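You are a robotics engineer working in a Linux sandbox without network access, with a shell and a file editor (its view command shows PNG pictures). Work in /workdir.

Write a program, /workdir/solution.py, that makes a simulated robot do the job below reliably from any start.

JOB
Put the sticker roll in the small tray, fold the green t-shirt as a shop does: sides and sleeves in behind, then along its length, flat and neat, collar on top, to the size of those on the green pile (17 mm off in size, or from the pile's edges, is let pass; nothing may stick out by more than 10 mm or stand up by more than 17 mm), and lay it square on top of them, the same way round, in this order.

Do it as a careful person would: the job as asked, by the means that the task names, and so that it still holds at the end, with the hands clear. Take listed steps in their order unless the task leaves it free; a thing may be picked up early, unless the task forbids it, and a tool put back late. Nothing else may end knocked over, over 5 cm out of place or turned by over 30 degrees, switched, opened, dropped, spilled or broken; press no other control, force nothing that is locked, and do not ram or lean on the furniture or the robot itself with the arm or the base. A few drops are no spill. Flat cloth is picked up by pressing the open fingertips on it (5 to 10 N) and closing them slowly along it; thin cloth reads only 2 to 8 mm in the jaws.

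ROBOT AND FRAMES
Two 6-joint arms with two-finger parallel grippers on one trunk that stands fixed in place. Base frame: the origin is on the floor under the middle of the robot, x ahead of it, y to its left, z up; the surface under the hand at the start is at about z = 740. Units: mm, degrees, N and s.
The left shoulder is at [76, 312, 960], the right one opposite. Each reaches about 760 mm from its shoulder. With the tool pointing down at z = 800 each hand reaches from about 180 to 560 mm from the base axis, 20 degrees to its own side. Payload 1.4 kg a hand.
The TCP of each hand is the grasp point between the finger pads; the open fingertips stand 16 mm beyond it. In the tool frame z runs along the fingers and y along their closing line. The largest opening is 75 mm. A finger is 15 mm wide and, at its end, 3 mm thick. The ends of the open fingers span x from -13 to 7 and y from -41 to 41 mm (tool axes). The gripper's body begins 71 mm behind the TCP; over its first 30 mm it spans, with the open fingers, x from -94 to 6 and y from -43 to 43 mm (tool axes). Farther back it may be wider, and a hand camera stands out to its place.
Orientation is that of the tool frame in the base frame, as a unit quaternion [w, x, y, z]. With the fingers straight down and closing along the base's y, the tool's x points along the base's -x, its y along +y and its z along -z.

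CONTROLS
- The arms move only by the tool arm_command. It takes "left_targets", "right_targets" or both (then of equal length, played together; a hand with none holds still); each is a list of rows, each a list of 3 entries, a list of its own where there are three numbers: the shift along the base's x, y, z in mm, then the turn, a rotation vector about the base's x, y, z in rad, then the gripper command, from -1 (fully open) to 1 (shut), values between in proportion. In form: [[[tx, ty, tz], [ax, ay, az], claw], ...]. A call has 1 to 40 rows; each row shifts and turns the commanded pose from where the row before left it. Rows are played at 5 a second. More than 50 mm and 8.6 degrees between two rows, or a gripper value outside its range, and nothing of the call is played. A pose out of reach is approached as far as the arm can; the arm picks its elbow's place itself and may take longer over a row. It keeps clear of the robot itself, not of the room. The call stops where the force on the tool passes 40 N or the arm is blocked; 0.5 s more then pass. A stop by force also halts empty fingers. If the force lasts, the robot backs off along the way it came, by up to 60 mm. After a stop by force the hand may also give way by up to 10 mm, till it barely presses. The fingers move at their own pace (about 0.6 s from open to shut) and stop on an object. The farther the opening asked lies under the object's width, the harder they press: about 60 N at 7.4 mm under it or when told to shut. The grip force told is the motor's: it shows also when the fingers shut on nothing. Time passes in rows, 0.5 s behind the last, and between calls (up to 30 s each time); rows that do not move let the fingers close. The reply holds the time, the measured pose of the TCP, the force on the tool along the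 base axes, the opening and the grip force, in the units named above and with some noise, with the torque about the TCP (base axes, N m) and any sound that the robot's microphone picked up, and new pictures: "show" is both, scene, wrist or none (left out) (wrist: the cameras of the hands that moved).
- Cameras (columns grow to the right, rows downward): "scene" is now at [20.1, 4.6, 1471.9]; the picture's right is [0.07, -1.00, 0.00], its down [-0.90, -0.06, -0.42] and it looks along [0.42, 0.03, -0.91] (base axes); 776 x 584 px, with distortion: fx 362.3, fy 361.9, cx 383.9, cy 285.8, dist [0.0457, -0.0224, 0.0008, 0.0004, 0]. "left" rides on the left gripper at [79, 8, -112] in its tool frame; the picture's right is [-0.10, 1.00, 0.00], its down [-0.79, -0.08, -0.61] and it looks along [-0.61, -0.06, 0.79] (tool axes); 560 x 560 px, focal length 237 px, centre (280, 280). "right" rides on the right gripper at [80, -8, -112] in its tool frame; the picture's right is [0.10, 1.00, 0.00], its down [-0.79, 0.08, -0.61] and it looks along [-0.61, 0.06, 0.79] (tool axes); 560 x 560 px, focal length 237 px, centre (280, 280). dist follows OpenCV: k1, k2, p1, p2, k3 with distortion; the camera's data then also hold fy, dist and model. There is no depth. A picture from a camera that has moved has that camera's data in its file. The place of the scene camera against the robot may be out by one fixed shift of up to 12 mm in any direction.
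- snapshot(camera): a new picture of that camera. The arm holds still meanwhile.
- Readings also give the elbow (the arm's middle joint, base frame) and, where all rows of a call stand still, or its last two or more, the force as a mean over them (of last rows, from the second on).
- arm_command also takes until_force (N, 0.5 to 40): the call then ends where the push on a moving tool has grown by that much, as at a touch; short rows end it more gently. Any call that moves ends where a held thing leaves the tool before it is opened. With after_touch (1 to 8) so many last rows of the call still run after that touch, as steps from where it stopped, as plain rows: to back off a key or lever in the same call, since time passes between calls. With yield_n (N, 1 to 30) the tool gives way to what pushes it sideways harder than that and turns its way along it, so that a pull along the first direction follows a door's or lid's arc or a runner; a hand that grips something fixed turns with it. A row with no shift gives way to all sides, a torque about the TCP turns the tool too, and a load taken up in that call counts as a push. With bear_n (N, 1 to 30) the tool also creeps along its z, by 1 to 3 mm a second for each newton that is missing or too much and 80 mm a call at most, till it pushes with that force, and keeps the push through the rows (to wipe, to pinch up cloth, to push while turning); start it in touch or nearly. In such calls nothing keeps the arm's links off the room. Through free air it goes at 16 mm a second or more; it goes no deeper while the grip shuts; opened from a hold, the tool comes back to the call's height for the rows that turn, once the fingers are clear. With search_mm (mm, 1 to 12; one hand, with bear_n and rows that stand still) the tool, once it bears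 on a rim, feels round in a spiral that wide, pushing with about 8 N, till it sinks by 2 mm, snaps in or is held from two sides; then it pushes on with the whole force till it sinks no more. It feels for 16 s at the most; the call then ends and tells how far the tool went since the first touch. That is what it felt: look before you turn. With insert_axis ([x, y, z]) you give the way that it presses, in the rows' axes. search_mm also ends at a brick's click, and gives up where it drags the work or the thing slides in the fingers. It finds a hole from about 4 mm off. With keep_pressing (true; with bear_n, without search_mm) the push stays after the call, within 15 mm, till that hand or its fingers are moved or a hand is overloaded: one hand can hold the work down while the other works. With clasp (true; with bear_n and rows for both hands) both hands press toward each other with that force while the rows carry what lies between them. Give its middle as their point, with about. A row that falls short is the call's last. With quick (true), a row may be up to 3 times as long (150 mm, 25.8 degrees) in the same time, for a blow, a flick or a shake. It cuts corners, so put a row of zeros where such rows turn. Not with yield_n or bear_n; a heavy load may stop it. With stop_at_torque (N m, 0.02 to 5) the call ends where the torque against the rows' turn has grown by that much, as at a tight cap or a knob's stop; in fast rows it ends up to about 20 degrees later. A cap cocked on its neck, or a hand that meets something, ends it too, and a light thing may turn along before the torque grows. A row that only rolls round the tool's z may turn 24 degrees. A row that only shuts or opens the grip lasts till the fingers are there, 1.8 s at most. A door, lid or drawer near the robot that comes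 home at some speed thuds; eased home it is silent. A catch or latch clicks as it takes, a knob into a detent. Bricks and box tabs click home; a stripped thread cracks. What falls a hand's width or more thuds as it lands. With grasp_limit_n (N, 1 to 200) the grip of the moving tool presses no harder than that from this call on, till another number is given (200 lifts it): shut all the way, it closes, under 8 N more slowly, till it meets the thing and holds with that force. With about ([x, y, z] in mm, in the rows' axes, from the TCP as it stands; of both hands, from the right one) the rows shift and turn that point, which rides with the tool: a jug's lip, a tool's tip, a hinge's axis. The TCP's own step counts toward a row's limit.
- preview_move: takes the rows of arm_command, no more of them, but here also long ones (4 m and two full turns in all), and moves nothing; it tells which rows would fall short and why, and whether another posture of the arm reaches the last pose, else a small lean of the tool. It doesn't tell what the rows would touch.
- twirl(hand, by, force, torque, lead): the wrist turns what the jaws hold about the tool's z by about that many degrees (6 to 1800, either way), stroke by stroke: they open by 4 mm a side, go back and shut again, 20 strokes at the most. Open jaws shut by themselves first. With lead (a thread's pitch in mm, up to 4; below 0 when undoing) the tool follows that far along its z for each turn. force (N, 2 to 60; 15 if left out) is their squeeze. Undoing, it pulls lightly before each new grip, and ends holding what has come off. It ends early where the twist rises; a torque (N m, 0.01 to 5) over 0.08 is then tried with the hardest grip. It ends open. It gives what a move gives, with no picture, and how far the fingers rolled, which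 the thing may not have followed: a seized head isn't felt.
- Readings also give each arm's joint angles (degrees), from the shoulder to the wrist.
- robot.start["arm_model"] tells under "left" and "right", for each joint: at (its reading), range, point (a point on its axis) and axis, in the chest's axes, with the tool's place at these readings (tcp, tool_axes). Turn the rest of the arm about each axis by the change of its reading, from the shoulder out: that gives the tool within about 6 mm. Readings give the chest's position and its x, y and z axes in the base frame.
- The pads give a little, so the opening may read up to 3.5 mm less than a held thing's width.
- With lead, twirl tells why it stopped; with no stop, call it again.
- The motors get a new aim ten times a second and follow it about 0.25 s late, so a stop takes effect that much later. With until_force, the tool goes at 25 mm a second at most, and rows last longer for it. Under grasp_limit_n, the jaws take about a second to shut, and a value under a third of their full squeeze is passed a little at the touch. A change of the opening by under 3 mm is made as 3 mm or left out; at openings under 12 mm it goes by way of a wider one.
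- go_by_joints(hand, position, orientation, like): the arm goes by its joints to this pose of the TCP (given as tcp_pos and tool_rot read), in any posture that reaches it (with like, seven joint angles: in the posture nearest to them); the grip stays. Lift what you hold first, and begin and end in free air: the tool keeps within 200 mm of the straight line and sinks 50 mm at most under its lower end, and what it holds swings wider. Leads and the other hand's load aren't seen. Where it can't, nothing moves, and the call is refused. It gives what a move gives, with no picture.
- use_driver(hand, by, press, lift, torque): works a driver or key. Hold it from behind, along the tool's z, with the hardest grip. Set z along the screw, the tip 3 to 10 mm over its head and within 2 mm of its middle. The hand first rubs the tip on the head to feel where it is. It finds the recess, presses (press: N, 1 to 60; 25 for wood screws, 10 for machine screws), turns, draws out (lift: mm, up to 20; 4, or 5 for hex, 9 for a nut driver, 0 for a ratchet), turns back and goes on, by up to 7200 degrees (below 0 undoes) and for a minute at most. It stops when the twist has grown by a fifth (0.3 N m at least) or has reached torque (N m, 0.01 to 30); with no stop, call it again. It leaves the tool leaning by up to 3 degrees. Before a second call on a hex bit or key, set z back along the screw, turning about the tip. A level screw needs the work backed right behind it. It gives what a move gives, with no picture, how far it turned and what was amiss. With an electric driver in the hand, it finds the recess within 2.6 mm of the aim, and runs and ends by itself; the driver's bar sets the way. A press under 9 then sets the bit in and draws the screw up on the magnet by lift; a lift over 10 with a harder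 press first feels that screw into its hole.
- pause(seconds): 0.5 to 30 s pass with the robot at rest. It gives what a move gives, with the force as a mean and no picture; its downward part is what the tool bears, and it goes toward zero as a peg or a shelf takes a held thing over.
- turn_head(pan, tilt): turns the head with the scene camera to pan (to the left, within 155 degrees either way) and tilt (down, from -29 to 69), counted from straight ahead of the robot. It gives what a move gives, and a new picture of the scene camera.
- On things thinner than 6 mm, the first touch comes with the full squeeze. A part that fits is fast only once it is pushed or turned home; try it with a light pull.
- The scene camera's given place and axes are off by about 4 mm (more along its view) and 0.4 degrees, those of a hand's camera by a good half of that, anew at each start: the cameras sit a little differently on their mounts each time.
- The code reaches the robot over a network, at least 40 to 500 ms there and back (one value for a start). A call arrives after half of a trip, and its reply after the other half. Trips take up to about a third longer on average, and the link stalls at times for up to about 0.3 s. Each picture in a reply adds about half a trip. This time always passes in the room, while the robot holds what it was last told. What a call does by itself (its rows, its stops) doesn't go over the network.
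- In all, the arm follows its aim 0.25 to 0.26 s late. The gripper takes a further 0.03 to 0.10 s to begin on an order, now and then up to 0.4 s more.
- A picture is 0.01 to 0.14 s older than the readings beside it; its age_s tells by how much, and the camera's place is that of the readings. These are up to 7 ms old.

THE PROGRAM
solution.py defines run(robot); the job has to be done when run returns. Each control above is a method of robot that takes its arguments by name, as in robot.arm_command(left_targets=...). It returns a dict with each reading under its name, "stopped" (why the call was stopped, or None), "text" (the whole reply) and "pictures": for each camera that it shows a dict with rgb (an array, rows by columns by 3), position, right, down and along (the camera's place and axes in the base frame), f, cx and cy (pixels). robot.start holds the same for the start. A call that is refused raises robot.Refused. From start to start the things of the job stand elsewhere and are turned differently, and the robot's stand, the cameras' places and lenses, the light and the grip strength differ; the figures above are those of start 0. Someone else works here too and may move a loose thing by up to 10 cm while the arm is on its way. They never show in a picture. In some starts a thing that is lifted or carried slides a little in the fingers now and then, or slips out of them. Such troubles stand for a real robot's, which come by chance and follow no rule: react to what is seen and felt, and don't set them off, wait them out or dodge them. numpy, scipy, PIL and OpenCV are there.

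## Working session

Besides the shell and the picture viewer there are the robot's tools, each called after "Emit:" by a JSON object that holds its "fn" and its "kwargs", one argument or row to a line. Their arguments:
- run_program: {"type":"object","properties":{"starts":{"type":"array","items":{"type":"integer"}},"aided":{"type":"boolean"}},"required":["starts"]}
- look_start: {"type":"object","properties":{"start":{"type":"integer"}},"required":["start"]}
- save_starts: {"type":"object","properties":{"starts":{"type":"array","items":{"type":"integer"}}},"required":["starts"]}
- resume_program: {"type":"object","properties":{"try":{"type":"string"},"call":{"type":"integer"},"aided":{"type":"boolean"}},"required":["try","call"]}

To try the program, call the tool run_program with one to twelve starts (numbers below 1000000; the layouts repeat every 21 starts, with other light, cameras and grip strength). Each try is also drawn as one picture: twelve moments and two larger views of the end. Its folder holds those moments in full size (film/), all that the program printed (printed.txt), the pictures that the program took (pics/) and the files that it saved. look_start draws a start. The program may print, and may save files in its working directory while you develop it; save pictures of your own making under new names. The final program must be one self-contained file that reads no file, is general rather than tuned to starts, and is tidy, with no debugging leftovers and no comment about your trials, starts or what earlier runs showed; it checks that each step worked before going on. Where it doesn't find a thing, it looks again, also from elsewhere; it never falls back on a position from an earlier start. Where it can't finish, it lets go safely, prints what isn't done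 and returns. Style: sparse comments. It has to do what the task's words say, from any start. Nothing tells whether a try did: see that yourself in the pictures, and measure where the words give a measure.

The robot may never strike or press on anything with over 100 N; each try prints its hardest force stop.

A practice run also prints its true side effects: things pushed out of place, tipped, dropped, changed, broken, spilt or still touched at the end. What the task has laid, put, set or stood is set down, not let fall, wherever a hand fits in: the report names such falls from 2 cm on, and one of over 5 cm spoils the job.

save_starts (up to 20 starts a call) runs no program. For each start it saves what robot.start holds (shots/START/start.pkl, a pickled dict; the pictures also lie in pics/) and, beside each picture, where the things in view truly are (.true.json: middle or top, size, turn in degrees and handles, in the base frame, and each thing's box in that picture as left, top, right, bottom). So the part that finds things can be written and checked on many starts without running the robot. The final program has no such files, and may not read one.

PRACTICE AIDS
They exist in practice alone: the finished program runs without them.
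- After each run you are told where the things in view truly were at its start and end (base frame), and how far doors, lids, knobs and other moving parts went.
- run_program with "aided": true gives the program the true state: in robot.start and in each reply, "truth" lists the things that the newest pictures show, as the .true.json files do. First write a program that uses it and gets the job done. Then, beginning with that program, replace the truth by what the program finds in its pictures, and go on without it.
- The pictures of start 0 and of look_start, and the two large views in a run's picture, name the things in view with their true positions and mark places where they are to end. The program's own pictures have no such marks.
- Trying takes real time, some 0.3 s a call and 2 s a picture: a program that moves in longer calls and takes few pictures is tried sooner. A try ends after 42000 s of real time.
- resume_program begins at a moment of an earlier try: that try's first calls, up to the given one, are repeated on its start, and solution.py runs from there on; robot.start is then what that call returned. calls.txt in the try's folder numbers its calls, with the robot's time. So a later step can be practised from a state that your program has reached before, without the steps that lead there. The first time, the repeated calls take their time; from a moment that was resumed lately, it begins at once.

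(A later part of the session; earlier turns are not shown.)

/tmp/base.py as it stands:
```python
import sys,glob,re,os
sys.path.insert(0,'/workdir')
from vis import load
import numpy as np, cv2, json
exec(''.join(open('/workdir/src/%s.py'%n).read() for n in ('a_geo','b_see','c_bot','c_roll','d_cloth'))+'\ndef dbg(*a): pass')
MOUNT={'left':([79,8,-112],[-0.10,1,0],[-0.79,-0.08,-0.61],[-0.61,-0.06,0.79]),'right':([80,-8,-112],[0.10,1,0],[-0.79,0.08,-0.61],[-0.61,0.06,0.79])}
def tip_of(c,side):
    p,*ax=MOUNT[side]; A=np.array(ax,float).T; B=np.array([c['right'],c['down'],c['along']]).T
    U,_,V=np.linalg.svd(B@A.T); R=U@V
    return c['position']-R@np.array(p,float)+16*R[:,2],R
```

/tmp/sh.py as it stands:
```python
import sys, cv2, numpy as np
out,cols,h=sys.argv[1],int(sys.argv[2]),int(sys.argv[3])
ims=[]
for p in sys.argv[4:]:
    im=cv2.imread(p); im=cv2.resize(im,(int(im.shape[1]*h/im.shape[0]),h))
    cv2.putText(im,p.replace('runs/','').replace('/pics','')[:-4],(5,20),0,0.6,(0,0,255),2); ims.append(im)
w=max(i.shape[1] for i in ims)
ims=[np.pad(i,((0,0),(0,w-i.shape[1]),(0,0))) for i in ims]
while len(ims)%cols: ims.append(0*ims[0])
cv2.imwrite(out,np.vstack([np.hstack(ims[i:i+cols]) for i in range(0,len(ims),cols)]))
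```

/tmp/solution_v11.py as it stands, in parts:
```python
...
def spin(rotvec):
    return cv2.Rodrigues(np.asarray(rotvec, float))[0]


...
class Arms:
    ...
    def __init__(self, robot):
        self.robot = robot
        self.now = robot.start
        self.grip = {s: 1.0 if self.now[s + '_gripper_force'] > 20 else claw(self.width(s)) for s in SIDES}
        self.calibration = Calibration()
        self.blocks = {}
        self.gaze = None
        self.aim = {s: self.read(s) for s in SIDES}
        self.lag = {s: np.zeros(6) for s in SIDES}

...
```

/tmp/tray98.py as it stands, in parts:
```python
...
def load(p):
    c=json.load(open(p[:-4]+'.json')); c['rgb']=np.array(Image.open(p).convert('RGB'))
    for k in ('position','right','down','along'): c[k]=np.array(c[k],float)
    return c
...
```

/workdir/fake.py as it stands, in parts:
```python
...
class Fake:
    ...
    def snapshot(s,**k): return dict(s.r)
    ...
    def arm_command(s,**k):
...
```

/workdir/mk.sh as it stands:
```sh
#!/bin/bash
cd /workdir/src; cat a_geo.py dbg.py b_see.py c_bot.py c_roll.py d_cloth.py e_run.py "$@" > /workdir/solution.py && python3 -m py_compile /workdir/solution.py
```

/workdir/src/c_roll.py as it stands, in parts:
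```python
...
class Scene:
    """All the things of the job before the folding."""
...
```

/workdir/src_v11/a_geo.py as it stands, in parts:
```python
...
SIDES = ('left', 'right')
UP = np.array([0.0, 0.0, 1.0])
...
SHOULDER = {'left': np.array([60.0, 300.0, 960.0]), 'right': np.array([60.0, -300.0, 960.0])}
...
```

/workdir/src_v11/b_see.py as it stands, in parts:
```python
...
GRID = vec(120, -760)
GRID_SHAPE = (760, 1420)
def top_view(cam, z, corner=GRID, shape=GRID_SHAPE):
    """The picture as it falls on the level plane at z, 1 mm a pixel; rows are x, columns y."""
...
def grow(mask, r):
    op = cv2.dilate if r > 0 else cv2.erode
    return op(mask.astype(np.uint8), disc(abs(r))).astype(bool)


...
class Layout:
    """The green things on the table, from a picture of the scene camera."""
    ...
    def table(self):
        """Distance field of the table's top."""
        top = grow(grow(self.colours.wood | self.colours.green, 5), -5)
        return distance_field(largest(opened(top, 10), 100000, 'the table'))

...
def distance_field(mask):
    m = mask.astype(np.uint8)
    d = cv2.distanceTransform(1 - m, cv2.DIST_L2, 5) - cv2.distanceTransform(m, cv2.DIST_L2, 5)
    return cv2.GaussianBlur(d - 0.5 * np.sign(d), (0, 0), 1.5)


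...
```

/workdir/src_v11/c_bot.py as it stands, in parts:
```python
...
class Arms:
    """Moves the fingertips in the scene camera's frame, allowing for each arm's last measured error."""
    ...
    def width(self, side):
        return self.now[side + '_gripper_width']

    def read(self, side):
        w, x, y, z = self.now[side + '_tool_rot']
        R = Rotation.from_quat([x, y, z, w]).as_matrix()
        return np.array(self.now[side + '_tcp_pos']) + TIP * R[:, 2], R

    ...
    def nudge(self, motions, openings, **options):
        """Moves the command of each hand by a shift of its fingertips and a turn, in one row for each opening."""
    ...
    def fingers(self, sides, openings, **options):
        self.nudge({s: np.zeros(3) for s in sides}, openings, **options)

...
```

View /tmp/a.png

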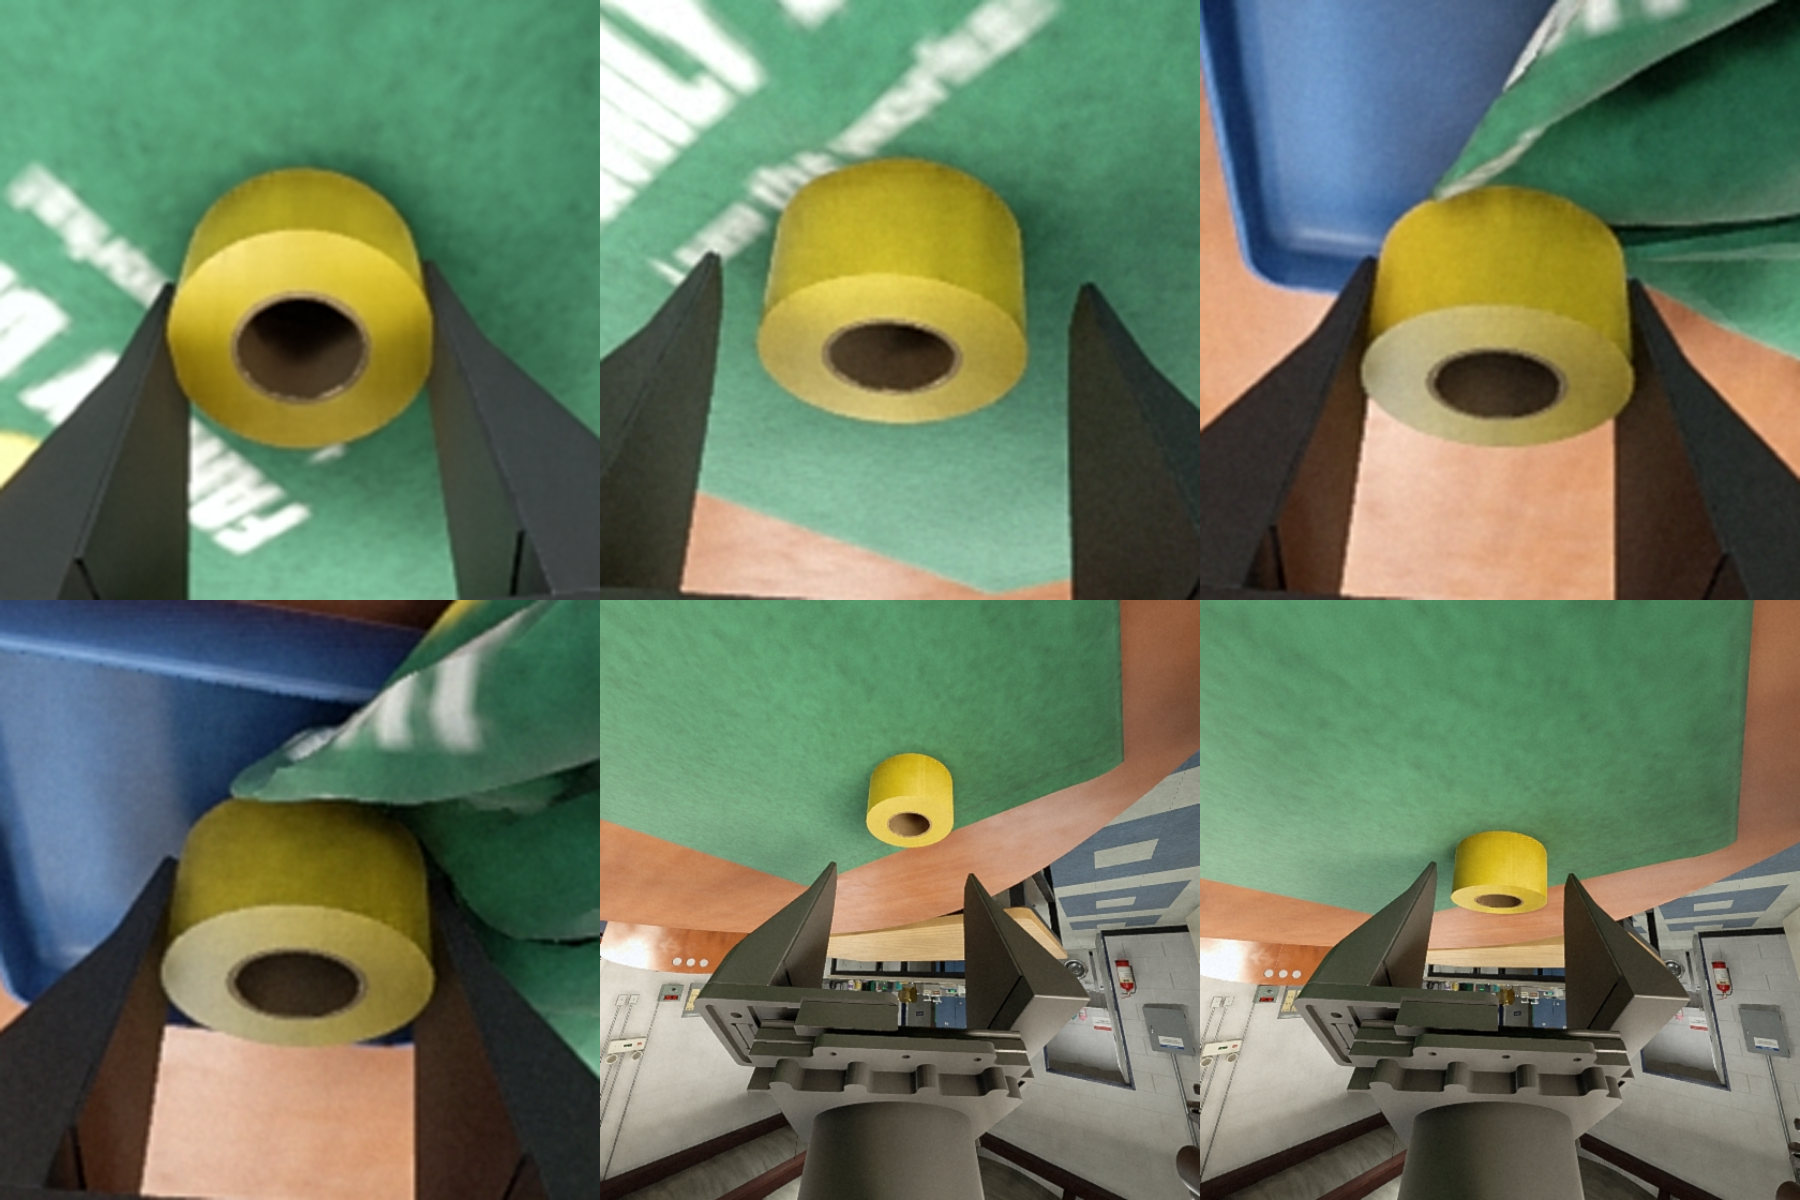

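```bash
cd /workdir && cat > /tmp/q6.py <<'E'
exec(open('/tmp/base.py').read())
ims=[]
for d in sorted(glob.glob('/workdir/runs/04[56]_start*'),key=lambda d:int(d.split('start')[1])%21):
    c=load(sorted(glob.glob(d+'/pics/*scene.png'))[2]); sc=Scene(c); L=Layout(c)
    P=np.moveaxis(np.mgrid[:GRID_SHAPE[0],:GRID_SHAPE[1]],0,2)+GRID
    far=lambda p:np.linalg.norm(P-p[:2],axis=2)
    T=np.array([-L.table()-36,distance_field(sc.cloth)-32,distance_field(sc.pile.mask)-55,far(sc.tray)-105,(610-far(SHOULDER['left']))/3,(640-far(SHOULDER['right']))/3])
    m=T.min(0); b=np.unravel_index(m.argmax(),m.shape); g=GRID+b
    print(int(d.split('start')[1])%21,d[-8:],g,round(float(m.max())),T[:,b[0],b[1]].round(),[round(np.linalg.norm(g-SHOULDER[s][:2])) for s in SIDES])
    v=top_view(c,743).copy(); k=m>0; v[k&~grow(k,-3)]=(0,0,255); cv2.circle(v,tuple(int(x) for x in b[::-1]),26,(255,255,0),3)
    ims.append(cv2.resize(v[0:600,360:1160][::-1,::-1,::-1],None,fx=.375,fy=.375,interpolation=cv2.INTER_AREA))
cv2.imwrite('/tmp/a.png',np.vstack([np.hstack(ims[i:i+6]) for i in range(0,24,6)]))
E
python3 /tmp/q6.py; sed -n 1,80p fake.py
```

```text
0 start126 [ 259. -156.] 17 [ 17.  18.  19. 287.  37. 131.] [498, 246]
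0 start105 [ 254. -162.] 20 [ 21.  20.  20. 285.  36. 134.] [501, 238]
1 start106 [ 253. -226.] 16 [ 17.  16.  49. 309.  17. 144.] [560, 207]
2 start107 [ 244. -224.] 18 [ 18.  18.  25. 302.  18. 147.] [555, 199]
3 start108 [ 240. -148.] 15 [ 16.  15.  15. 317.  42. 135.] [483, 236]
4 start109 [ 269. -177.] 26 [ 26.  27.  26. 274.  30. 132.] [521, 243]
5 start110 [ 253. -218.] 19 [ 20.  19.  37. 302.  19. 143.] [553, 210]
6 start111 [ 252. -210.] 22 [ 22.  23.  55. 325.  22. 143.] [545, 212]
7 start112 [ 307. -117.] 13 [ 13.  13.  14. 241.  42. 111.] [485, 307]
8 start113 [ 265. -171.] 32 [ 32.  32.  38. 322.  32. 133.] [514, 242]
9 start114 [289. 204.] 28 [ 29.  28. 535. 623. 121.  29.] [248, 554]
10 start115 [ 264. -183.] 16 [ 16.  16.  16. 286.  29. 135.] [524, 235]
11 _start95 [323. 210.] 22 [ 22.  23. 479. 591. 111.  22.] [278, 574]
12 _start96 [ 251. -199.] 25 [ 26.  26.  54. 330.  25. 141.] [534, 216]
12 start117 [ 286. -209.] 18 [ 18.  18.  35. 305.  18. 132.] [557, 244]
13 _start97 [ 256. -204.] 23 [ 24.  23.  32. 303.  23. 141.] [541, 218]
14 start119 [267. -89.] 31 [ 31.  31. 274. 483.  56. 115.] [441, 296]
14 _start98 [260. -89.] 30 [ 30.  30. 272. 473.  58. 116.] [437, 291]
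15 _start99 [ 260. -160.] 21 [ 21.  22.  21. 319.  36. 132.] [502, 244]
16 start100 [ 249. -206.] 23 [ 24.  24.  38. 308.  23. 143.] [540, 211]
17 start101 [ 247. -152.] 22 [ 22.  22.  22. 287.  40. 134.] [489, 238]
18 start102 [ 256. -196.] 25 [ 26.  25.  37. 315.  26. 139.] [533, 222]
19 start103 [ 283. -258.] 3 [  3. 131.   5. 267.   3. 138.] [601, 227]
20 start104 [296. 249.] 14 [ 14.  14. 514. 611. 123.  14.] [241, 598]
# kinematic stand-in for the robot: python3 fake.py START
import sys,pickle,os,numpy as np
from vis import load
k=sys.argv[1]
os.makedirs('/tmp/fk',exist_ok=True); os.chdir('/tmp/fk')
exec(open('/workdir/solution.py').read())
class Fake:
    class Refused(Exception): pass
    def __init__(s):
        s.start=pickle.load(open('/workdir/shots/%s/start.pkl'%k,'rb'))
        l=pickle.load(open('/workdir/layouts.pkl','rb'))[int(k)]
        s.start['truth']=[dict(name='green t-shirt',centre=l['shirt'])]
        s.r={a:b for a,b in s.start.items() if a not in('truth',)}; s.r['stopped']=None; s.r['text']=''
        s.r['pictures']=dict(s.r['pictures'],scene=load('/workdir/runs/015_start%s/map0.png'%k))
    def turn_head(s,**k): return dict(s.r)
    def snapshot(s,**k): return dict(s.r)
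    def pause(s,**k): return dict(s.r)
    def preview_move(s,**k): return {'text':''}
    def arm_command(s,**k):
        n=len(k.get('left_targets') or k.get('right_targets')); worst=(0,0,0)
        for i in range(n):
            poses={}
            for side in SIDES:
                w,x,y,z=s.r[side+'_tool_rot']; R=Rotation.from_quat([x,y,z,w]).as_matrix(); p=np.array(s.r[side+'_tcp_pos'])
                if side+'_targets' in k:
                    d,r,c=k[side+'_targets'][i]; p=p+d; R=spin(r)@R
                    x,y,z,w=Rotation.from_matrix(R).as_quat()
                    s.r.update({side+'_tool_rot':[w,x,y,z],side+'_tcp_pos':p,side+'_gripper_width':max(4,(1-c)*37.5)})
                poses[side]=p+TIP*R[:,2],R
            sh=shortfalls(poses,{a:np.zeros(6) for a in SIDES},[],4)
            worst=max(worst,(round(sh.max(),1),int(sh.argmax()),i))
        s.r['time_s']+=0.2*n+0.8
        if worst[0]>0: dbg('   !! row lack',worst)
        return dict(s.r)
FRICTION*=0
Arms.touched=Arms.locate=lambda *a:True
dbg_pic=lambda *a:None
_setup=dbg_setup
def dbg_setup(r):
    global stow_roll
    _setup(r); stow_roll=dbg_no_roll
_see=see_shirt
def see_shirt(arms,along=None,z=CLOTH):
    sh=_see(arms)
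    return sh if along is None else dbg_fake(sh,228,-4,126) if z==CLOTH else dbg_fake(sh,232,-35,87)
_pile=see_pile
def see_pile(arms,near,z=778):
    p=_pile(arms,near); p.middle=at(near,z); keep_off(arms,p); return p
_n=[0]
def shoulders_on(*a):
    _n[0]+=1; return (-105,85) if _n[0]==1 else (-95,95)
collar_on=lambda *a:124
vacated=lambda *a:False
run(Fake())
print(open('log.txt').read())
```

View /tmp/a.png

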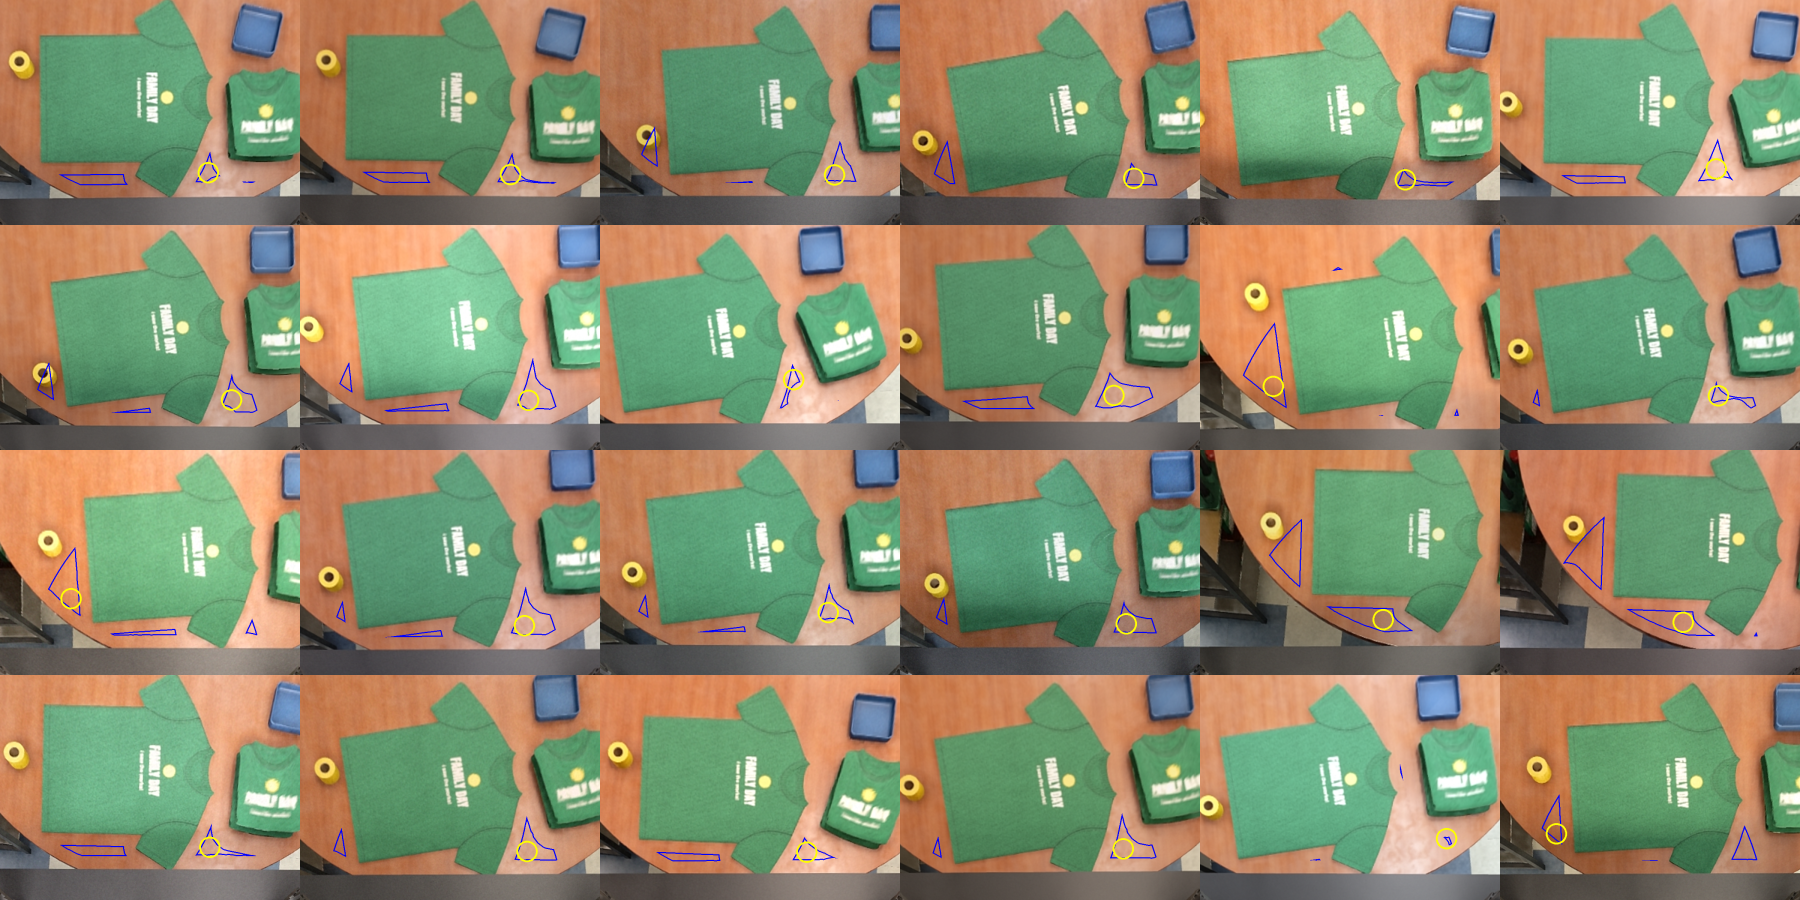

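```bash
cd /workdir && cat > src/x5.py <<'E'


def run(robot):
    arms = Arms(robot)
    def say(tag):
        T = arms.now.get('truth', [])
        print(tag, arms.now['right_tcp_pos'], arms.now['right_contact_force'], arms.width('right'), [(t['centre'], t.get('tilt'), t.get('foot_top_z'), t.get('top_z')) for t in T if t['name'] in ('sticker roll', 'green t-shirt')])
    say('before')
    arms.fingers(['right'], [0], grasp_limit_n=20, show='wrist')
    say('shut')
    for dz in (6, 8, 12, 16, 20):
        arms.nudge({'right': dz * UP}, [0], show='both')
        say('up')
E
./mk.sh x5.py
```

```text
(no output)
```

Emit:
{"fn": "resume_program", "kwargs": {
  "try": "046_start109",
  "call": 35,
  "aided": true
}}

```text
start 109: the program ran to its end; ended at 62 s after 6 calls; force stops 0; side effects: prize stickers is still touched; picture: runs/047_start109/film.png
truly, at the start (base frame, mm): sticker roll middle [425.0, 365.0, 754.0], turned 29.0 degrees; prize dish top [601.0, -327.0, 744.0], turned 173.0 degrees; green t-shirt middle [439.0, 47.0, 742.0], its own corners (two of the hem, then the upper outer ends) [[610.0, 276.0, 742.0], [277.0, 282.0, 742.0], [185.0, -63.0, 743.0], [690.0, -72.0, 743.0]], the middle of its top edge [436.0, -156.0, 742.0], 100% lying open; folded green t-shirt middle [385.0, -316.0, 771.0], turned -77.0 degrees; folded green t-shirt middle [384.0, -309.0, 750.0], turned -80.0 degrees; small tray middle [601.0, -327.0, 751.0], turned 173.0 degrees
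truly, at the end (base frame, mm): sticker roll middle [439.0, 45.0, 799.0], turned -17.0 degrees; prize dish top [601.0, -327.0, 744.0], turned 173.0 degrees; green t-shirt middle [439.0, 47.0, 742.0], its own corners (two of the hem, then the upper outer ends) [[610.0, 275.0, 742.0], [277.0, 281.0, 742.0], [185.0, -63.0, 743.0], [690.0, -72.0, 742.0]], the middle of its top edge [436.0, -155.0, 742.0], 100% lying open; folded green t-shirt middle [384.0, -309.0, 750.0], turned -80.0 degrees; folded green t-shirt middle [385.0, -316.0, 771.0], turned -77.0 degrees; small tray middle [601.0, -327.0, 751.0], turned 173.0 degrees
before [444.4, 43.2, 764.8] [0.1, 0.3, 1.4] 75.1 [([445.0, 49.0, 757.0], 0, [743.0, 772.0], None), ([439.0, 47.0, 742.0], None, None, 748.0)]
shut [442.6, 41.6, 760.5] [-0.3, -0.1, 0.5] 51.3 [([444.0, 50.0, 757.0], 1, [743.0, 772.0], None), ([439.0, 47.0, 742.0], None, None, 748.0)]
up [442.6, 41.1, 760.5] [-2.5, -3.6, -0.6] 51.3 [([443.0, 49.0, 757.0], 1, [743.0, 772.0], None), ([439.0, 47.0, 742.0], None, None, 748.0)]
up [440.1, 39.1, 761.4] [0.9, -0.3, -0.9] 51.3 [([441.0, 47.0, 758.0], 1, [743.0, 772.0], None), ([439.0, 47.0, 742.0], None, None, 747.0)]
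up [437.3, 36.3, 766.8] [-0.9, -1.6, -1.7] 51.3 [([438.0, 44.0, 763.0], 2, [748.0, 778.0], None), ([439.0, 47.0, 742.0], None, None, 747.0)]
up [438.0, 37.0, 783.8] [0.4, -0.3, -1.5] 51.3 [([438.0, 45.0, 780.0], 2, [765.0, 794.0], None), ([439.0, 47.0, 742.0], None, None, 747.0)]
up [438.3, 36.8, 803.8] [3.0, 3.3, -1.9] 51.3 [([439.0, 45.0, 799.0], 2, [784.0, 814.0], None), ([439.0, 47.0, 742.0], None, None, 747.0)]
```

```bash
cd /workdir && cat > src/x6.py <<'E'


def run(robot):
    print(robot.start['right_tcp_pos'], robot.start['right_gripper_width'], robot.start['right_contact_force'])
    robot.snapshot(camera='right')
E
./mk.sh x6.py
```

```text
(no output)
```

Emit:
{"fn": "resume_program", "kwargs": {
  "try": "046_start109",
  "call": 38,
  "aided": true
}}

```text
start 109: the program ran to its end; ended at 60 s after 1 calls; force stops 0; side effects: prize stickers is still touched; picture: runs/048_start109/film.png
truly, at the start (base frame, mm): sticker roll middle [425.0, 365.0, 754.0], turned 29.0 degrees; prize dish top [601.0, -327.0, 744.0], turned 173.0 degrees; green t-shirt middle [439.0, 47.0, 742.0], its own corners (two of the hem, then the upper outer ends) [[610.0, 276.0, 742.0], [277.0, 282.0, 742.0], [185.0, -63.0, 743.0], [690.0, -72.0, 743.0]], the middle of its top edge [436.0, -156.0, 742.0], 100% lying open; folded green t-shirt middle [385.0, -316.0, 771.0], turned -77.0 degrees; folded green t-shirt middle [384.0, -309.0, 750.0], turned -80.0 degrees; small tray middle [601.0, -327.0, 751.0], turned 173.0 degrees
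truly, at the end (base frame, mm): sticker roll middle [603.0, -315.0, 805.0], turned -61.0 degrees; prize dish top [601.0, -327.0, 744.0], turned 173.0 degrees; green t-shirt middle [554.0, -171.0, 757.0], its own corners (two of the hem, then the upper outer ends) [[598.0, -40.0, 766.0], [499.0, -54.0, 754.0], [417.0, -141.0, 765.0], [714.0, -146.0, 742.0]], the middle of its top edge [477.0, -234.0, 742.0], 44% lying open; small tray middle [601.0, -327.0, 751.0], turned 173.0 degrees; folded green t-shirt middle [387.0, -318.0, 771.0], turned -81.0 degrees; folded green t-shirt middle [384.0, -309.0, 750.0], turned -80.0 degrees
[597.7, -323.2, 809.5] 51.3 [-5.3, 1.0, -0.1]
```

```bash
cd /workdir && cat > src/x7.py <<'E'


def run(robot):
    arms = Arms(robot)
    def say(tag):
        T = arms.now.get('truth', [])
        print(tag, arms.now['right_tcp_pos'], arms.now['right_contact_force'], arms.width('right'), [(t['centre'], t.get('tilt'), t.get('foot_top_z'), t.get('top_z')) for t in T if t['name'] in ('sticker roll', 'green t-shirt')])
        return [t['top_z'] for t in T if t['name'] == 'green t-shirt'][0] > 760
    arms.fingers(['right'], [0], grasp_limit_n=20)
    def go(*rows):
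        arms.now = robot.arm_command(right_targets=[[list(map(float, d)), np.radians(r).tolist(), 1] for d, r in rows], show='wrist')
    Z = (0, 0, 0)
    y = arms.read('right')[1][:, 1]
    trials = {'fast': [], 'press': [((0, 0, -6), Z), (Z, Z)], 'drag': [((8, -8, 0), Z)], 'tilt': [(Z, 4 * y), (Z, Z)], 'roll': [(Z, 4 * np.cross(UP, y)), (Z, Z)], 'press2': [((0, 0, -14), Z), (Z, Z), (Z, Z)]}
    for name, pre in trials.items():
        go(*pre, ((0, 0, 22), Z), ((0, 0, 22), Z), ((0, 0, 14), Z))
        if say(name):
            break
        go(*[(-np.array(d), -np.array(r)) for d, r in pre], *[((0, 0, -58 / 5), Z)] * 5, (Z, Z))
        say('  down')
E
./mk.sh x7.py
```

```text
(no output)
```

Emit:
{"fn": "resume_program", "kwargs": {
  "try": "046_start109",
  "call": 35,
  "aided": true
}}

```text
start 109: the program ran to its end; ended at 82 s after 13 calls; force stops 0; side effects: prize stickers is still touched; picture: runs/049_start109/film.png
truly, at the start (base frame, mm): sticker roll middle [425.0, 365.0, 754.0], turned 29.0 degrees; prize dish top [601.0, -327.0, 744.0], turned 173.0 degrees; green t-shirt middle [439.0, 47.0, 742.0], its own corners (two of the hem, then the upper outer ends) [[610.0, 276.0, 742.0], [277.0, 282.0, 742.0], [185.0, -63.0, 743.0], [690.0, -72.0, 743.0]], the middle of its top edge [436.0, -156.0, 742.0], 100% lying open; folded green t-shirt middle [385.0, -316.0, 771.0], turned -77.0 degrees; folded green t-shirt middle [384.0, -309.0, 750.0], turned -80.0 degrees; small tray middle [601.0, -327.0, 751.0], turned 173.0 degrees
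truly, at the end (base frame, mm): sticker roll middle [441.0, 54.0, 760.0], turned -16.0 degrees; green t-shirt middle [440.0, 48.0, 742.0], its own corners (two of the hem, then the upper outer ends) [[610.0, 275.0, 742.0], [277.0, 280.0, 743.0], [189.0, -60.0, 747.0], [686.0, -69.0, 747.0]], the middle of its top edge [436.0, -154.0, 742.0], 100% lying open; folded green t-shirt middle [384.0, -309.0, 750.0], turned -80.0 degrees; folded green t-shirt middle [385.0, -316.0, 771.0], turned -77.0 degrees; small tray middle [601.0, -327.0, 751.0], turned 173.0 degrees
fast [438.8, 36.2, 800.8] [-4.6, -3.9, -1.7] 51.3 [([439.0, 45.0, 797.0], 2, [783.0, 812.0], None), ([439.0, 48.0, 742.0], None, None, 749.0)]
  down [442.8, 42.5, 761.0] [3.3, 2.4, -0.1] 51.3 [([444.0, 51.0, 758.0], 1, [744.0, 772.0], None), ([439.0, 48.0, 742.0], None, None, 749.0)]
press [437.2, 37.3, 793.9] [-2.8, -2.8, -1.9] 51.3 [([438.0, 45.0, 790.0], 2, [775.0, 805.0], None), ([439.0, 48.0, 742.0], None, None, 749.0)]
  down [442.8, 42.7, 762.3] [0.2, -0.2, 2.0] 51.3 [([444.0, 51.0, 760.0], 1, [745.0, 774.0], None), ([439.0, 48.0, 742.0], None, None, 749.0)]
drag [444.2, 33.1, 801.3] [0.8, 0.0, -1.0] 51.3 [([443.0, 43.0, 797.0], 2, [783.0, 812.0], None), ([439.0, 48.0, 742.0], None, None, 749.0)]
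  down [444.6, 41.0, 762.2] [-0.4, -1.5, 1.2] 51.3 [([446.0, 49.0, 760.0], 1, [745.0, 774.0], None), ([439.0, 48.0, 742.0], None, None, 749.0)]
tilt [439.7, 36.2, 796.2] [4.6, 4.1, -0.7] 51.3 [([440.0, 44.0, 791.0], 6, [773.0, 808.0], None), ([439.0, 48.0, 742.0], None, None, 749.0)]
  down [444.2, 41.8, 761.9] [0.0, 0.2, 0.2] 51.3 [([445.0, 50.0, 759.0], 1, [745.0, 774.0], None), ([439.0, 48.0, 742.0], None, None, 749.0)]
roll [439.5, 37.6, 797.5] [0.0, -1.6, -2.1] 51.3 [([440.0, 46.0, 793.0], 4, [777.0, 810.0], None), ([439.0, 48.0, 742.0], None, None, 749.0)]
  down [441.7, 43.8, 762.3] [0.2, 1.0, 0.1] 51.3 [([441.0, 54.0, 759.0], 1, [745.0, 774.0], None), ([439.0, 48.0, 742.0], None, None, 749.0)]
press2 [436.3, 38.6, 783.7] [-0.9, 0.5, -1.0] 51.3 [([435.0, 48.0, 779.0], 2, [764.0, 795.0], None), ([440.0, 48.0, 742.0], None, None, 749.0)]
  down [442.0, 43.9, 762.7] [-0.3, 0.8, 0.9] 51.3 [([441.0, 54.0, 760.0], 1, [745.0, 775.0], None), ([440.0, 48.0, 742.0], None, None, 749.0)]
```

```bash
cd /workdir && sed -i "/grasp_limit_n=20/d; /say('shut')/d" src/x5.py && ./mk.sh x5.py
```

```text
(no output)
```

Emit:
{"fn": "resume_program", "kwargs": {
  "try": "046_start109",
  "call": 37,
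  "aided": true
}}

```text
start 109: the program ran to its end; ended at 62 s after 5 calls; force stops 0; side effects: prize stickers is still touched; picture: runs/050_start109/film.png
truly, at the start (base frame, mm): sticker roll middle [425.0, 365.0, 754.0], turned 29.0 degrees; prize dish top [601.0, -327.0, 744.0], turned 173.0 degrees; green t-shirt middle [439.0, 47.0, 742.0], its own corners (two of the hem, then the upper outer ends) [[610.0, 276.0, 742.0], [277.0, 282.0, 742.0], [185.0, -63.0, 743.0], [690.0, -72.0, 743.0]], the middle of its top edge [436.0, -156.0, 742.0], 100% lying open; folded green t-shirt middle [385.0, -316.0, 771.0], turned -77.0 degrees; folded green t-shirt middle [384.0, -309.0, 750.0], turned -80.0 degrees; small tray middle [601.0, -327.0, 751.0], turned 173.0 degrees
truly, at the end (base frame, mm): sticker roll middle [438.0, 45.0, 799.0], turned -17.0 degrees; green t-shirt middle [439.0, 47.0, 742.0], its own corners (two of the hem, then the upper outer ends) [[610.0, 275.0, 742.0], [277.0, 281.0, 742.0], [185.0, -63.0, 743.0], [690.0, -72.0, 742.0]], the middle of its top edge [436.0, -155.0, 742.0], 100% lying open; folded green t-shirt middle [384.0, -309.0, 750.0], turned -80.0 degrees; folded green t-shirt middle [385.0, -316.0, 771.0], turned -77.0 degrees; small tray middle [601.0, -327.0, 751.0], turned 173.0 degrees
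before [442.6, 41.5, 760.0] [-3.3, -2.6, 1.3] 51.3 [([444.0, 50.0, 757.0], 1, [743.0, 772.0], None), ([439.0, 47.0, 742.0], None, None, 748.0)]
up [442.2, 41.7, 760.2] [-3.2, -4.0, 0.0] 51.3 [([443.0, 49.0, 757.0], 1, [743.0, 772.0], None), ([439.0, 47.0, 742.0], None, None, 748.0)]
up [440.2, 39.3, 761.3] [-1.7, -3.0, -1.3] 51.3 [([441.0, 47.0, 758.0], 1, [743.0, 772.0], None), ([439.0, 47.0, 742.0], None, None, 747.0)]
up [436.5, 36.0, 765.4] [-0.6, -0.2, -1.8] 51.3 [([437.0, 44.0, 761.0], 2, [746.0, 776.0], None), ([439.0, 47.0, 742.0], None, None, 746.0)]
up [437.8, 37.3, 783.4] [-1.0, -1.0, -1.3] 51.3 [([439.0, 45.0, 779.0], 2, [765.0, 794.0], None), ([439.0, 47.0, 742.0], None, None, 746.0)]
up [437.9, 36.9, 803.3] [-1.5, -0.8, -1.2] 51.3 [([438.0, 45.0, 799.0], 2, [784.0, 814.0], None), ([439.0, 47.0, 742.0], None, None, 746.0)]
```

```bash
cd /workdir && cat > /tmp/q7.py <<'E'
import sys,glob,pickle
sys.path.insert(0,'/workdir')
from vis import load
exec(open('/tmp/base.py').read())
exec(open('/tmp/solution_v11.py').read())
d='/workdir/runs/046_start109/pics/'
Q={k:[load(f) for f in sorted(glob.glob(d+'*_%s.png'%k))] for k in ('scene','left','right')}
class Done(BaseException): pass
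class Fake:
    class Refused(Exception): pass
    def __init__(s):
        s.r={'stopped':None,'text':'','pictures':{'scene':Q['scene'].pop(0)}}
        for side in SIDES: s.r.update({side+'_gripper_width':75,side+'_gripper_force':0}); s.see(side)
        s.start=dict(s.r); s.n=0
    def see(s,side):
        c=Q[side].pop(0); s.r['pictures']={side:c}
        if side in SIDES:
            tip,R=tip_of(c,side); x,y,z,w=Rotation.from_matrix(R).as_quat()
            s.r.update({side+'_tool_rot':[w,x,y,z],side+'_tcp_pos':tip-16*R[:,2]})
        return dict(s.r)
    def turn_head(s,**k): s.n+=1; return s.see('scene')
    def snapshot(s,camera): s.n+=1; return s.see(camera)
    def preview_move(s,**k): s.n+=1; return {'text':''}
    def arm_command(s,**k):
        s.n+=1; s.r['pictures']={}
        if s.n>=38:
            print(s.n); print(np.array([np.r_[a,np.degrees(b)] for a,b,c in k['right_targets']]).round(1))
            open('/tmp/rows38.txt','w').write(repr(k['right_targets'])); raise Done
        for side in SIDES:
            if side+'_targets' in k:
                w,x,y,z=s.r[side+'_tool_rot']; R=Rotation.from_quat([x,y,z,w]).as_matrix(); p=np.array(s.r[side+'_tcp_pos'])
                for dd,r,c in k[side+'_targets']: p=p+dd; R=spin(r)@R
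                x,y,z,w=Rotation.from_matrix(R).as_quat()
                s.r.update({side+'_tool_rot':[w,x,y,z],side+'_tcp_pos':p,side+'_gripper_width':max(51,(1-c)*37.5)})
                if k.get('show'): s.see(side)
        if s.n==35: print(s.r['right_tcp_pos'])
        if s.n==36: s.r['right_tcp_pos']=np.array([442.6,41.5,760.0])
        return dict(s.r)
try: run(Fake())
except Done: pass
E
python3 /tmp/q7.py
```

```text
[444.74912933  43.89659826 765.81994969]
38
[[  1.1   1.7  26.4   0.5  -0.6  -0. ]
 [  1.1   1.7  26.4   0.5  -0.6  -0. ]
 [  8.4 -23.   -2.5   0.2   0.3  -2.4]
 [  8.4 -23.   -2.5   0.2   0.3  -2.4]
 [  8.2 -20.8  -0.    0.1   0.   -2.5]
 [  8.2 -20.8  -0.    0.1   0.   -2.5]
 [  8.4 -20.9   0.    0.    0.   -2.6]
 [  8.4 -20.9   0.    0.    0.   -2.6]
 [  9.7 -20.4  12.4   0.   -0.1  -2.7]
 [  9.7 -20.4  12.4   0.   -0.1  -2.7]
 [  9.6 -25.2  -5.   -0.2   0.6  -3.2]
 [  9.6 -25.2  -5.   -0.2   0.6  -3.2]
 [ 11.1 -24.7  -0.   -0.   -0.   -3.4]
 [ 11.1 -24.7  -0.   -0.   -0.   -3.4]
 [ 11.2 -25.1  -0.1  -0.2  -0.   -3. ]
 [ 11.2 -25.1  -0.1  -0.2  -0.   -3. ]
 [ 11.1 -25.   -5.1  -0.1  -0.   -2.7]
 [ 11.1 -25.   -5.1  -0.1  -0.   -2.7]
 [  0.    0.    0.    0.    0.    0. ]]
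```

```bash
cd /workdir && cat > src/x8.py <<E


ROWS = $(cat /tmp/rows38.txt)


def run(robot):
    for part in ROWS[:4], ROWS[4:8], ROWS[8:12], ROWS[12:]:
        r = robot.arm_command(right_targets=part, show='both')
        print(r['right_tcp_pos'], r['right_contact_force'], [(t['centre'], t.get('tilt'), t.get('foot_top_z'), t.get('top_z')) for t in r['truth'] if t['name'] in ('sticker roll', 'green t-shirt')])
E
./mk.sh x8.py
```

```text
(no output)
```

Emit:
{"fn": "resume_program", "kwargs": {
  "try": "046_start109",
  "call": 37,
  "aided": true
}}

```text
start 109: the program ran to its end; ended at 63 s after 4 calls; force stops 0; side effects: prize stickers is still touched; picture: runs/051_start109/film.png
truly, at the start (base frame, mm): sticker roll middle [425.0, 365.0, 754.0], turned 29.0 degrees; prize dish top [601.0, -327.0, 744.0], turned 173.0 degrees; green t-shirt middle [439.0, 47.0, 742.0], its own corners (two of the hem, then the upper outer ends) [[610.0, 276.0, 742.0], [277.0, 282.0, 742.0], [185.0, -63.0, 743.0], [690.0, -72.0, 743.0]], the middle of its top edge [436.0, -156.0, 742.0], 100% lying open; folded green t-shirt middle [385.0, -316.0, 771.0], turned -77.0 degrees; folded green t-shirt middle [384.0, -309.0, 750.0], turned -80.0 degrees; small tray middle [601.0, -327.0, 751.0], turned 173.0 degrees
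truly, at the end (base frame, mm): sticker roll middle [604.0, -318.0, 807.0], turned -61.0 degrees; prize dish top [601.0, -327.0, 744.0], turned 173.0 degrees; green t-shirt middle [445.0, 41.0, 744.0], its own corners (two of the hem, then the upper outer ends) [[568.0, 259.0, 751.0], [351.0, 257.0, 747.0], [196.0, -47.0, 749.0], [688.0, -71.0, 744.0]], the middle of its top edge [436.0, -154.0, 742.0], 96% lying open; small tray middle [601.0, -327.0, 751.0], turned 173.0 degrees; folded green t-shirt middle [385.0, -316.0, 771.0], turned -77.0 degrees; folded green t-shirt middle [384.0, -309.0, 750.0], turned -80.0 degrees
[456.8, -1.7, 793.1] [0.7, 0.4, -1.0] [([457.0, 7.0, 790.0], 0, [776.0, 805.0], None), ([445.0, 41.0, 744.0], None, None, 771.0)]
[490.3, -85.0, 794.8] [2.7, 0.8, -1.3] [([492.0, -78.0, 793.0], 0, [778.0, 807.0], None), ([445.0, 41.0, 744.0], None, None, 772.0)]
[531.5, -175.9, 820.4] [-2.7, -1.2, 0.3] [([535.0, -172.0, 819.0], 1, [805.0, 834.0], None), ([445.0, 41.0, 744.0], None, None, 772.0)]
[598.5, -324.7, 810.7] [-5.9, 0.8, -0.5] [([604.0, -318.0, 807.0], 1, [793.0, 821.0], None), ([445.0, 41.0, 744.0], None, None, 772.0)]
```

```bash
cd /workdir && ls runs/051_start109/pics | grep png | tr '\n' ' '; d=runs/051_start109/pics; python3 /tmp/sh.py /tmp/a.png 2 560 $(ls $d/*scene.png | tail -4 | head -1) $(ls $d/*right.png | tail -4 | head -1) $(ls $d/*scene.png | tail -1) $(ls $d/*right.png | tail -3 | head -1)
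```

```text
048_right.png 048_scene.png 049_right.png 049_scene.png 050_right.png 050_scene.png 051_right.png 051_scene.png 
```

View /tmp/a.png

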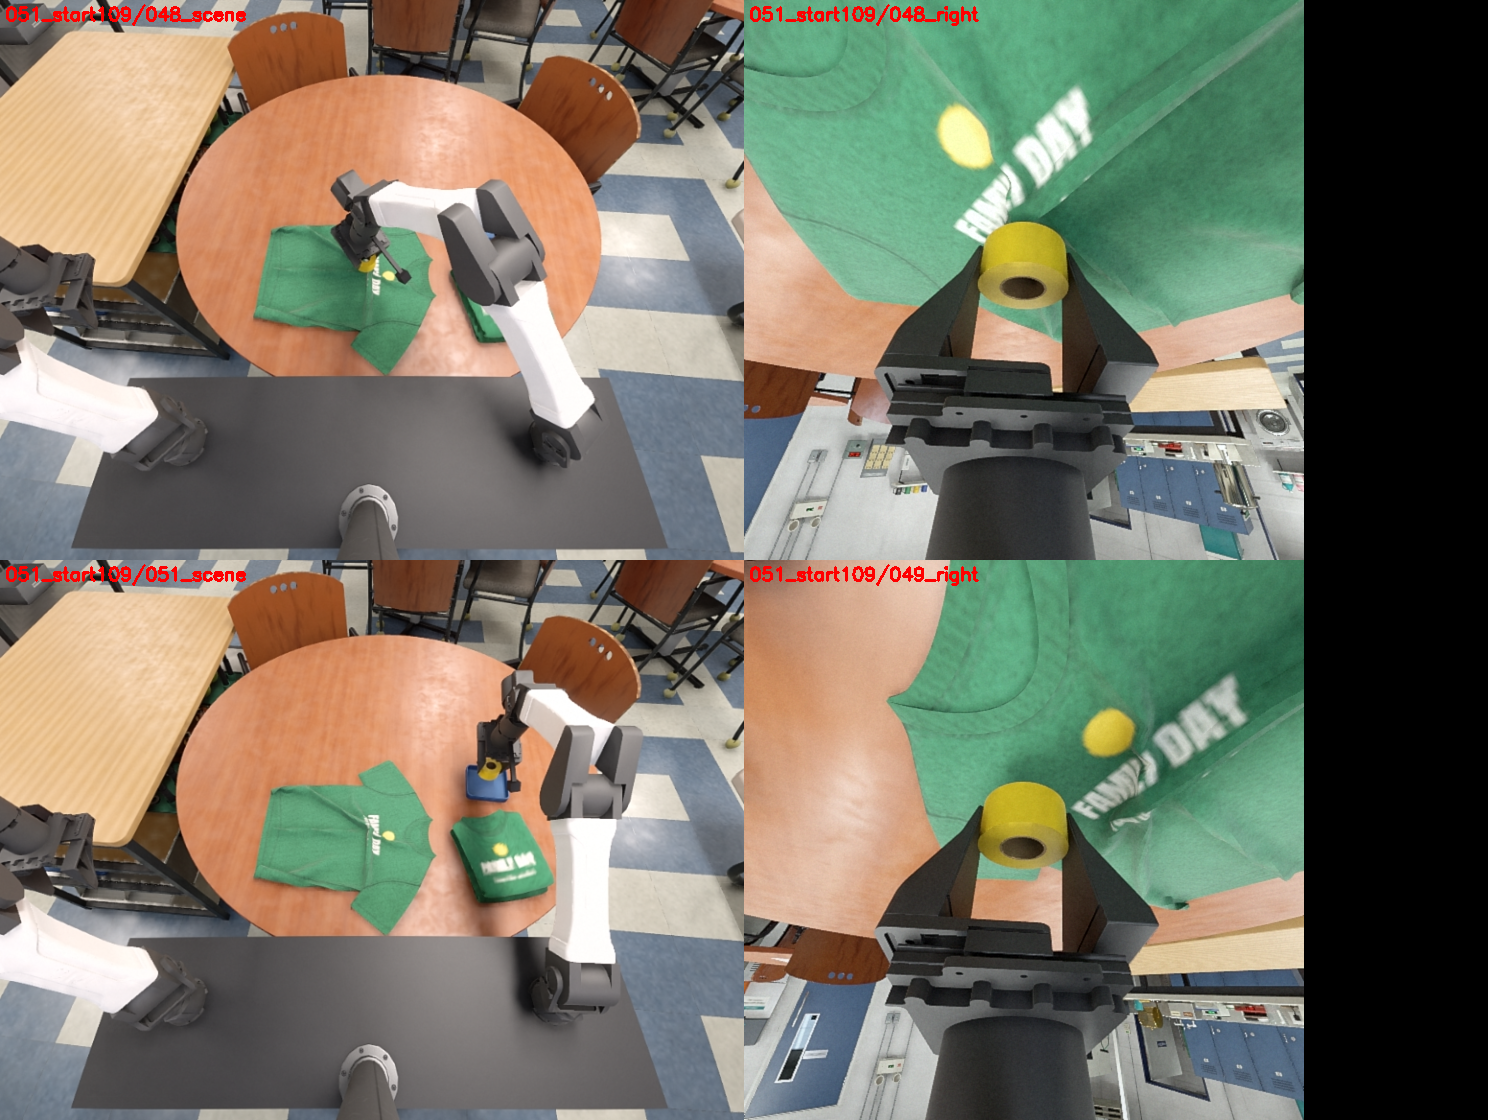

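```bash
cd /workdir && cat > src/x8.py <<E


ROWS = $(cat /tmp/rows38.txt)


def run(robot):
    g = ROWS[0][2]
    up = lambda z: [[0, 0, z], [0, 0, 0], g]
    for part in [up(4)] * 5, [up(4)] * 4, [[[2.2, 3.4, 17], [2 * a for a in ROWS[0][1]], g]] + ROWS[2:]:
        r = robot.arm_command(right_targets=part, show='wrist')
        print(r['right_tcp_pos'], r['right_contact_force'], [(t['centre'], t.get('tilt'), t.get('foot_top_z'), t.get('top_z')) for t in r['truth'] if t['name'] in ('sticker roll', 'green t-shirt')])
E
./mk.sh x8.py
```

```text
(no output)
```

Emit:
{"fn": "resume_program", "kwargs": {
  "try": "046_start109",
  "call": 37,
  "aided": true
}}

```text
start 109: the program ran to its end; ended at 63 s after 3 calls; force stops 0; side effects: prize stickers is still touched; picture: runs/052_start109/film.png
truly, at the start (base frame, mm): sticker roll middle [425.0, 365.0, 754.0], turned 29.0 degrees; prize dish top [601.0, -327.0, 744.0], turned 173.0 degrees; green t-shirt middle [439.0, 47.0, 742.0], its own corners (two of the hem, then the upper outer ends) [[610.0, 276.0, 742.0], [277.0, 282.0, 742.0], [185.0, -63.0, 743.0], [690.0, -72.0, 743.0]], the middle of its top edge [436.0, -156.0, 742.0], 100% lying open; folded green t-shirt middle [385.0, -316.0, 771.0], turned -77.0 degrees; folded green t-shirt middle [384.0, -309.0, 750.0], turned -80.0 degrees; small tray middle [601.0, -327.0, 751.0], turned 173.0 degrees
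truly, at the end (base frame, mm): sticker roll middle [604.0, -317.0, 807.0], turned -61.0 degrees; prize dish top [601.0, -327.0, 744.0], turned 173.0 degrees; green t-shirt middle [439.0, 47.0, 742.0], its own corners (two of the hem, then the upper outer ends) [[610.0, 275.0, 742.0], [277.0, 281.0, 742.0], [185.0, -63.0, 743.0], [690.0, -72.0, 742.0]], the middle of its top edge [436.0, -155.0, 742.0], 100% lying open; small tray middle [601.0, -327.0, 751.0], turned 173.0 degrees; folded green t-shirt middle [385.0, -316.0, 771.0], turned -77.0 degrees; folded green t-shirt middle [384.0, -309.0, 750.0], turned -80.0 degrees
[437.9, 37.8, 762.8] [-0.1, -1.3, -1.3] [([439.0, 45.0, 759.0], 2, [744.0, 774.0], None), ([439.0, 47.0, 742.0], None, None, 747.0)]
[438.1, 36.8, 776.5] [2.8, 1.9, -2.2] [([438.0, 45.0, 772.0], 2, [757.0, 787.0], None), ([439.0, 47.0, 742.0], None, None, 746.0)]
[598.9, -323.4, 810.8] [-5.4, 0.7, -0.2] [([604.0, -317.0, 807.0], 1, [793.0, 822.0], None), ([439.0, 47.0, 742.0], None, None, 746.0)]
```

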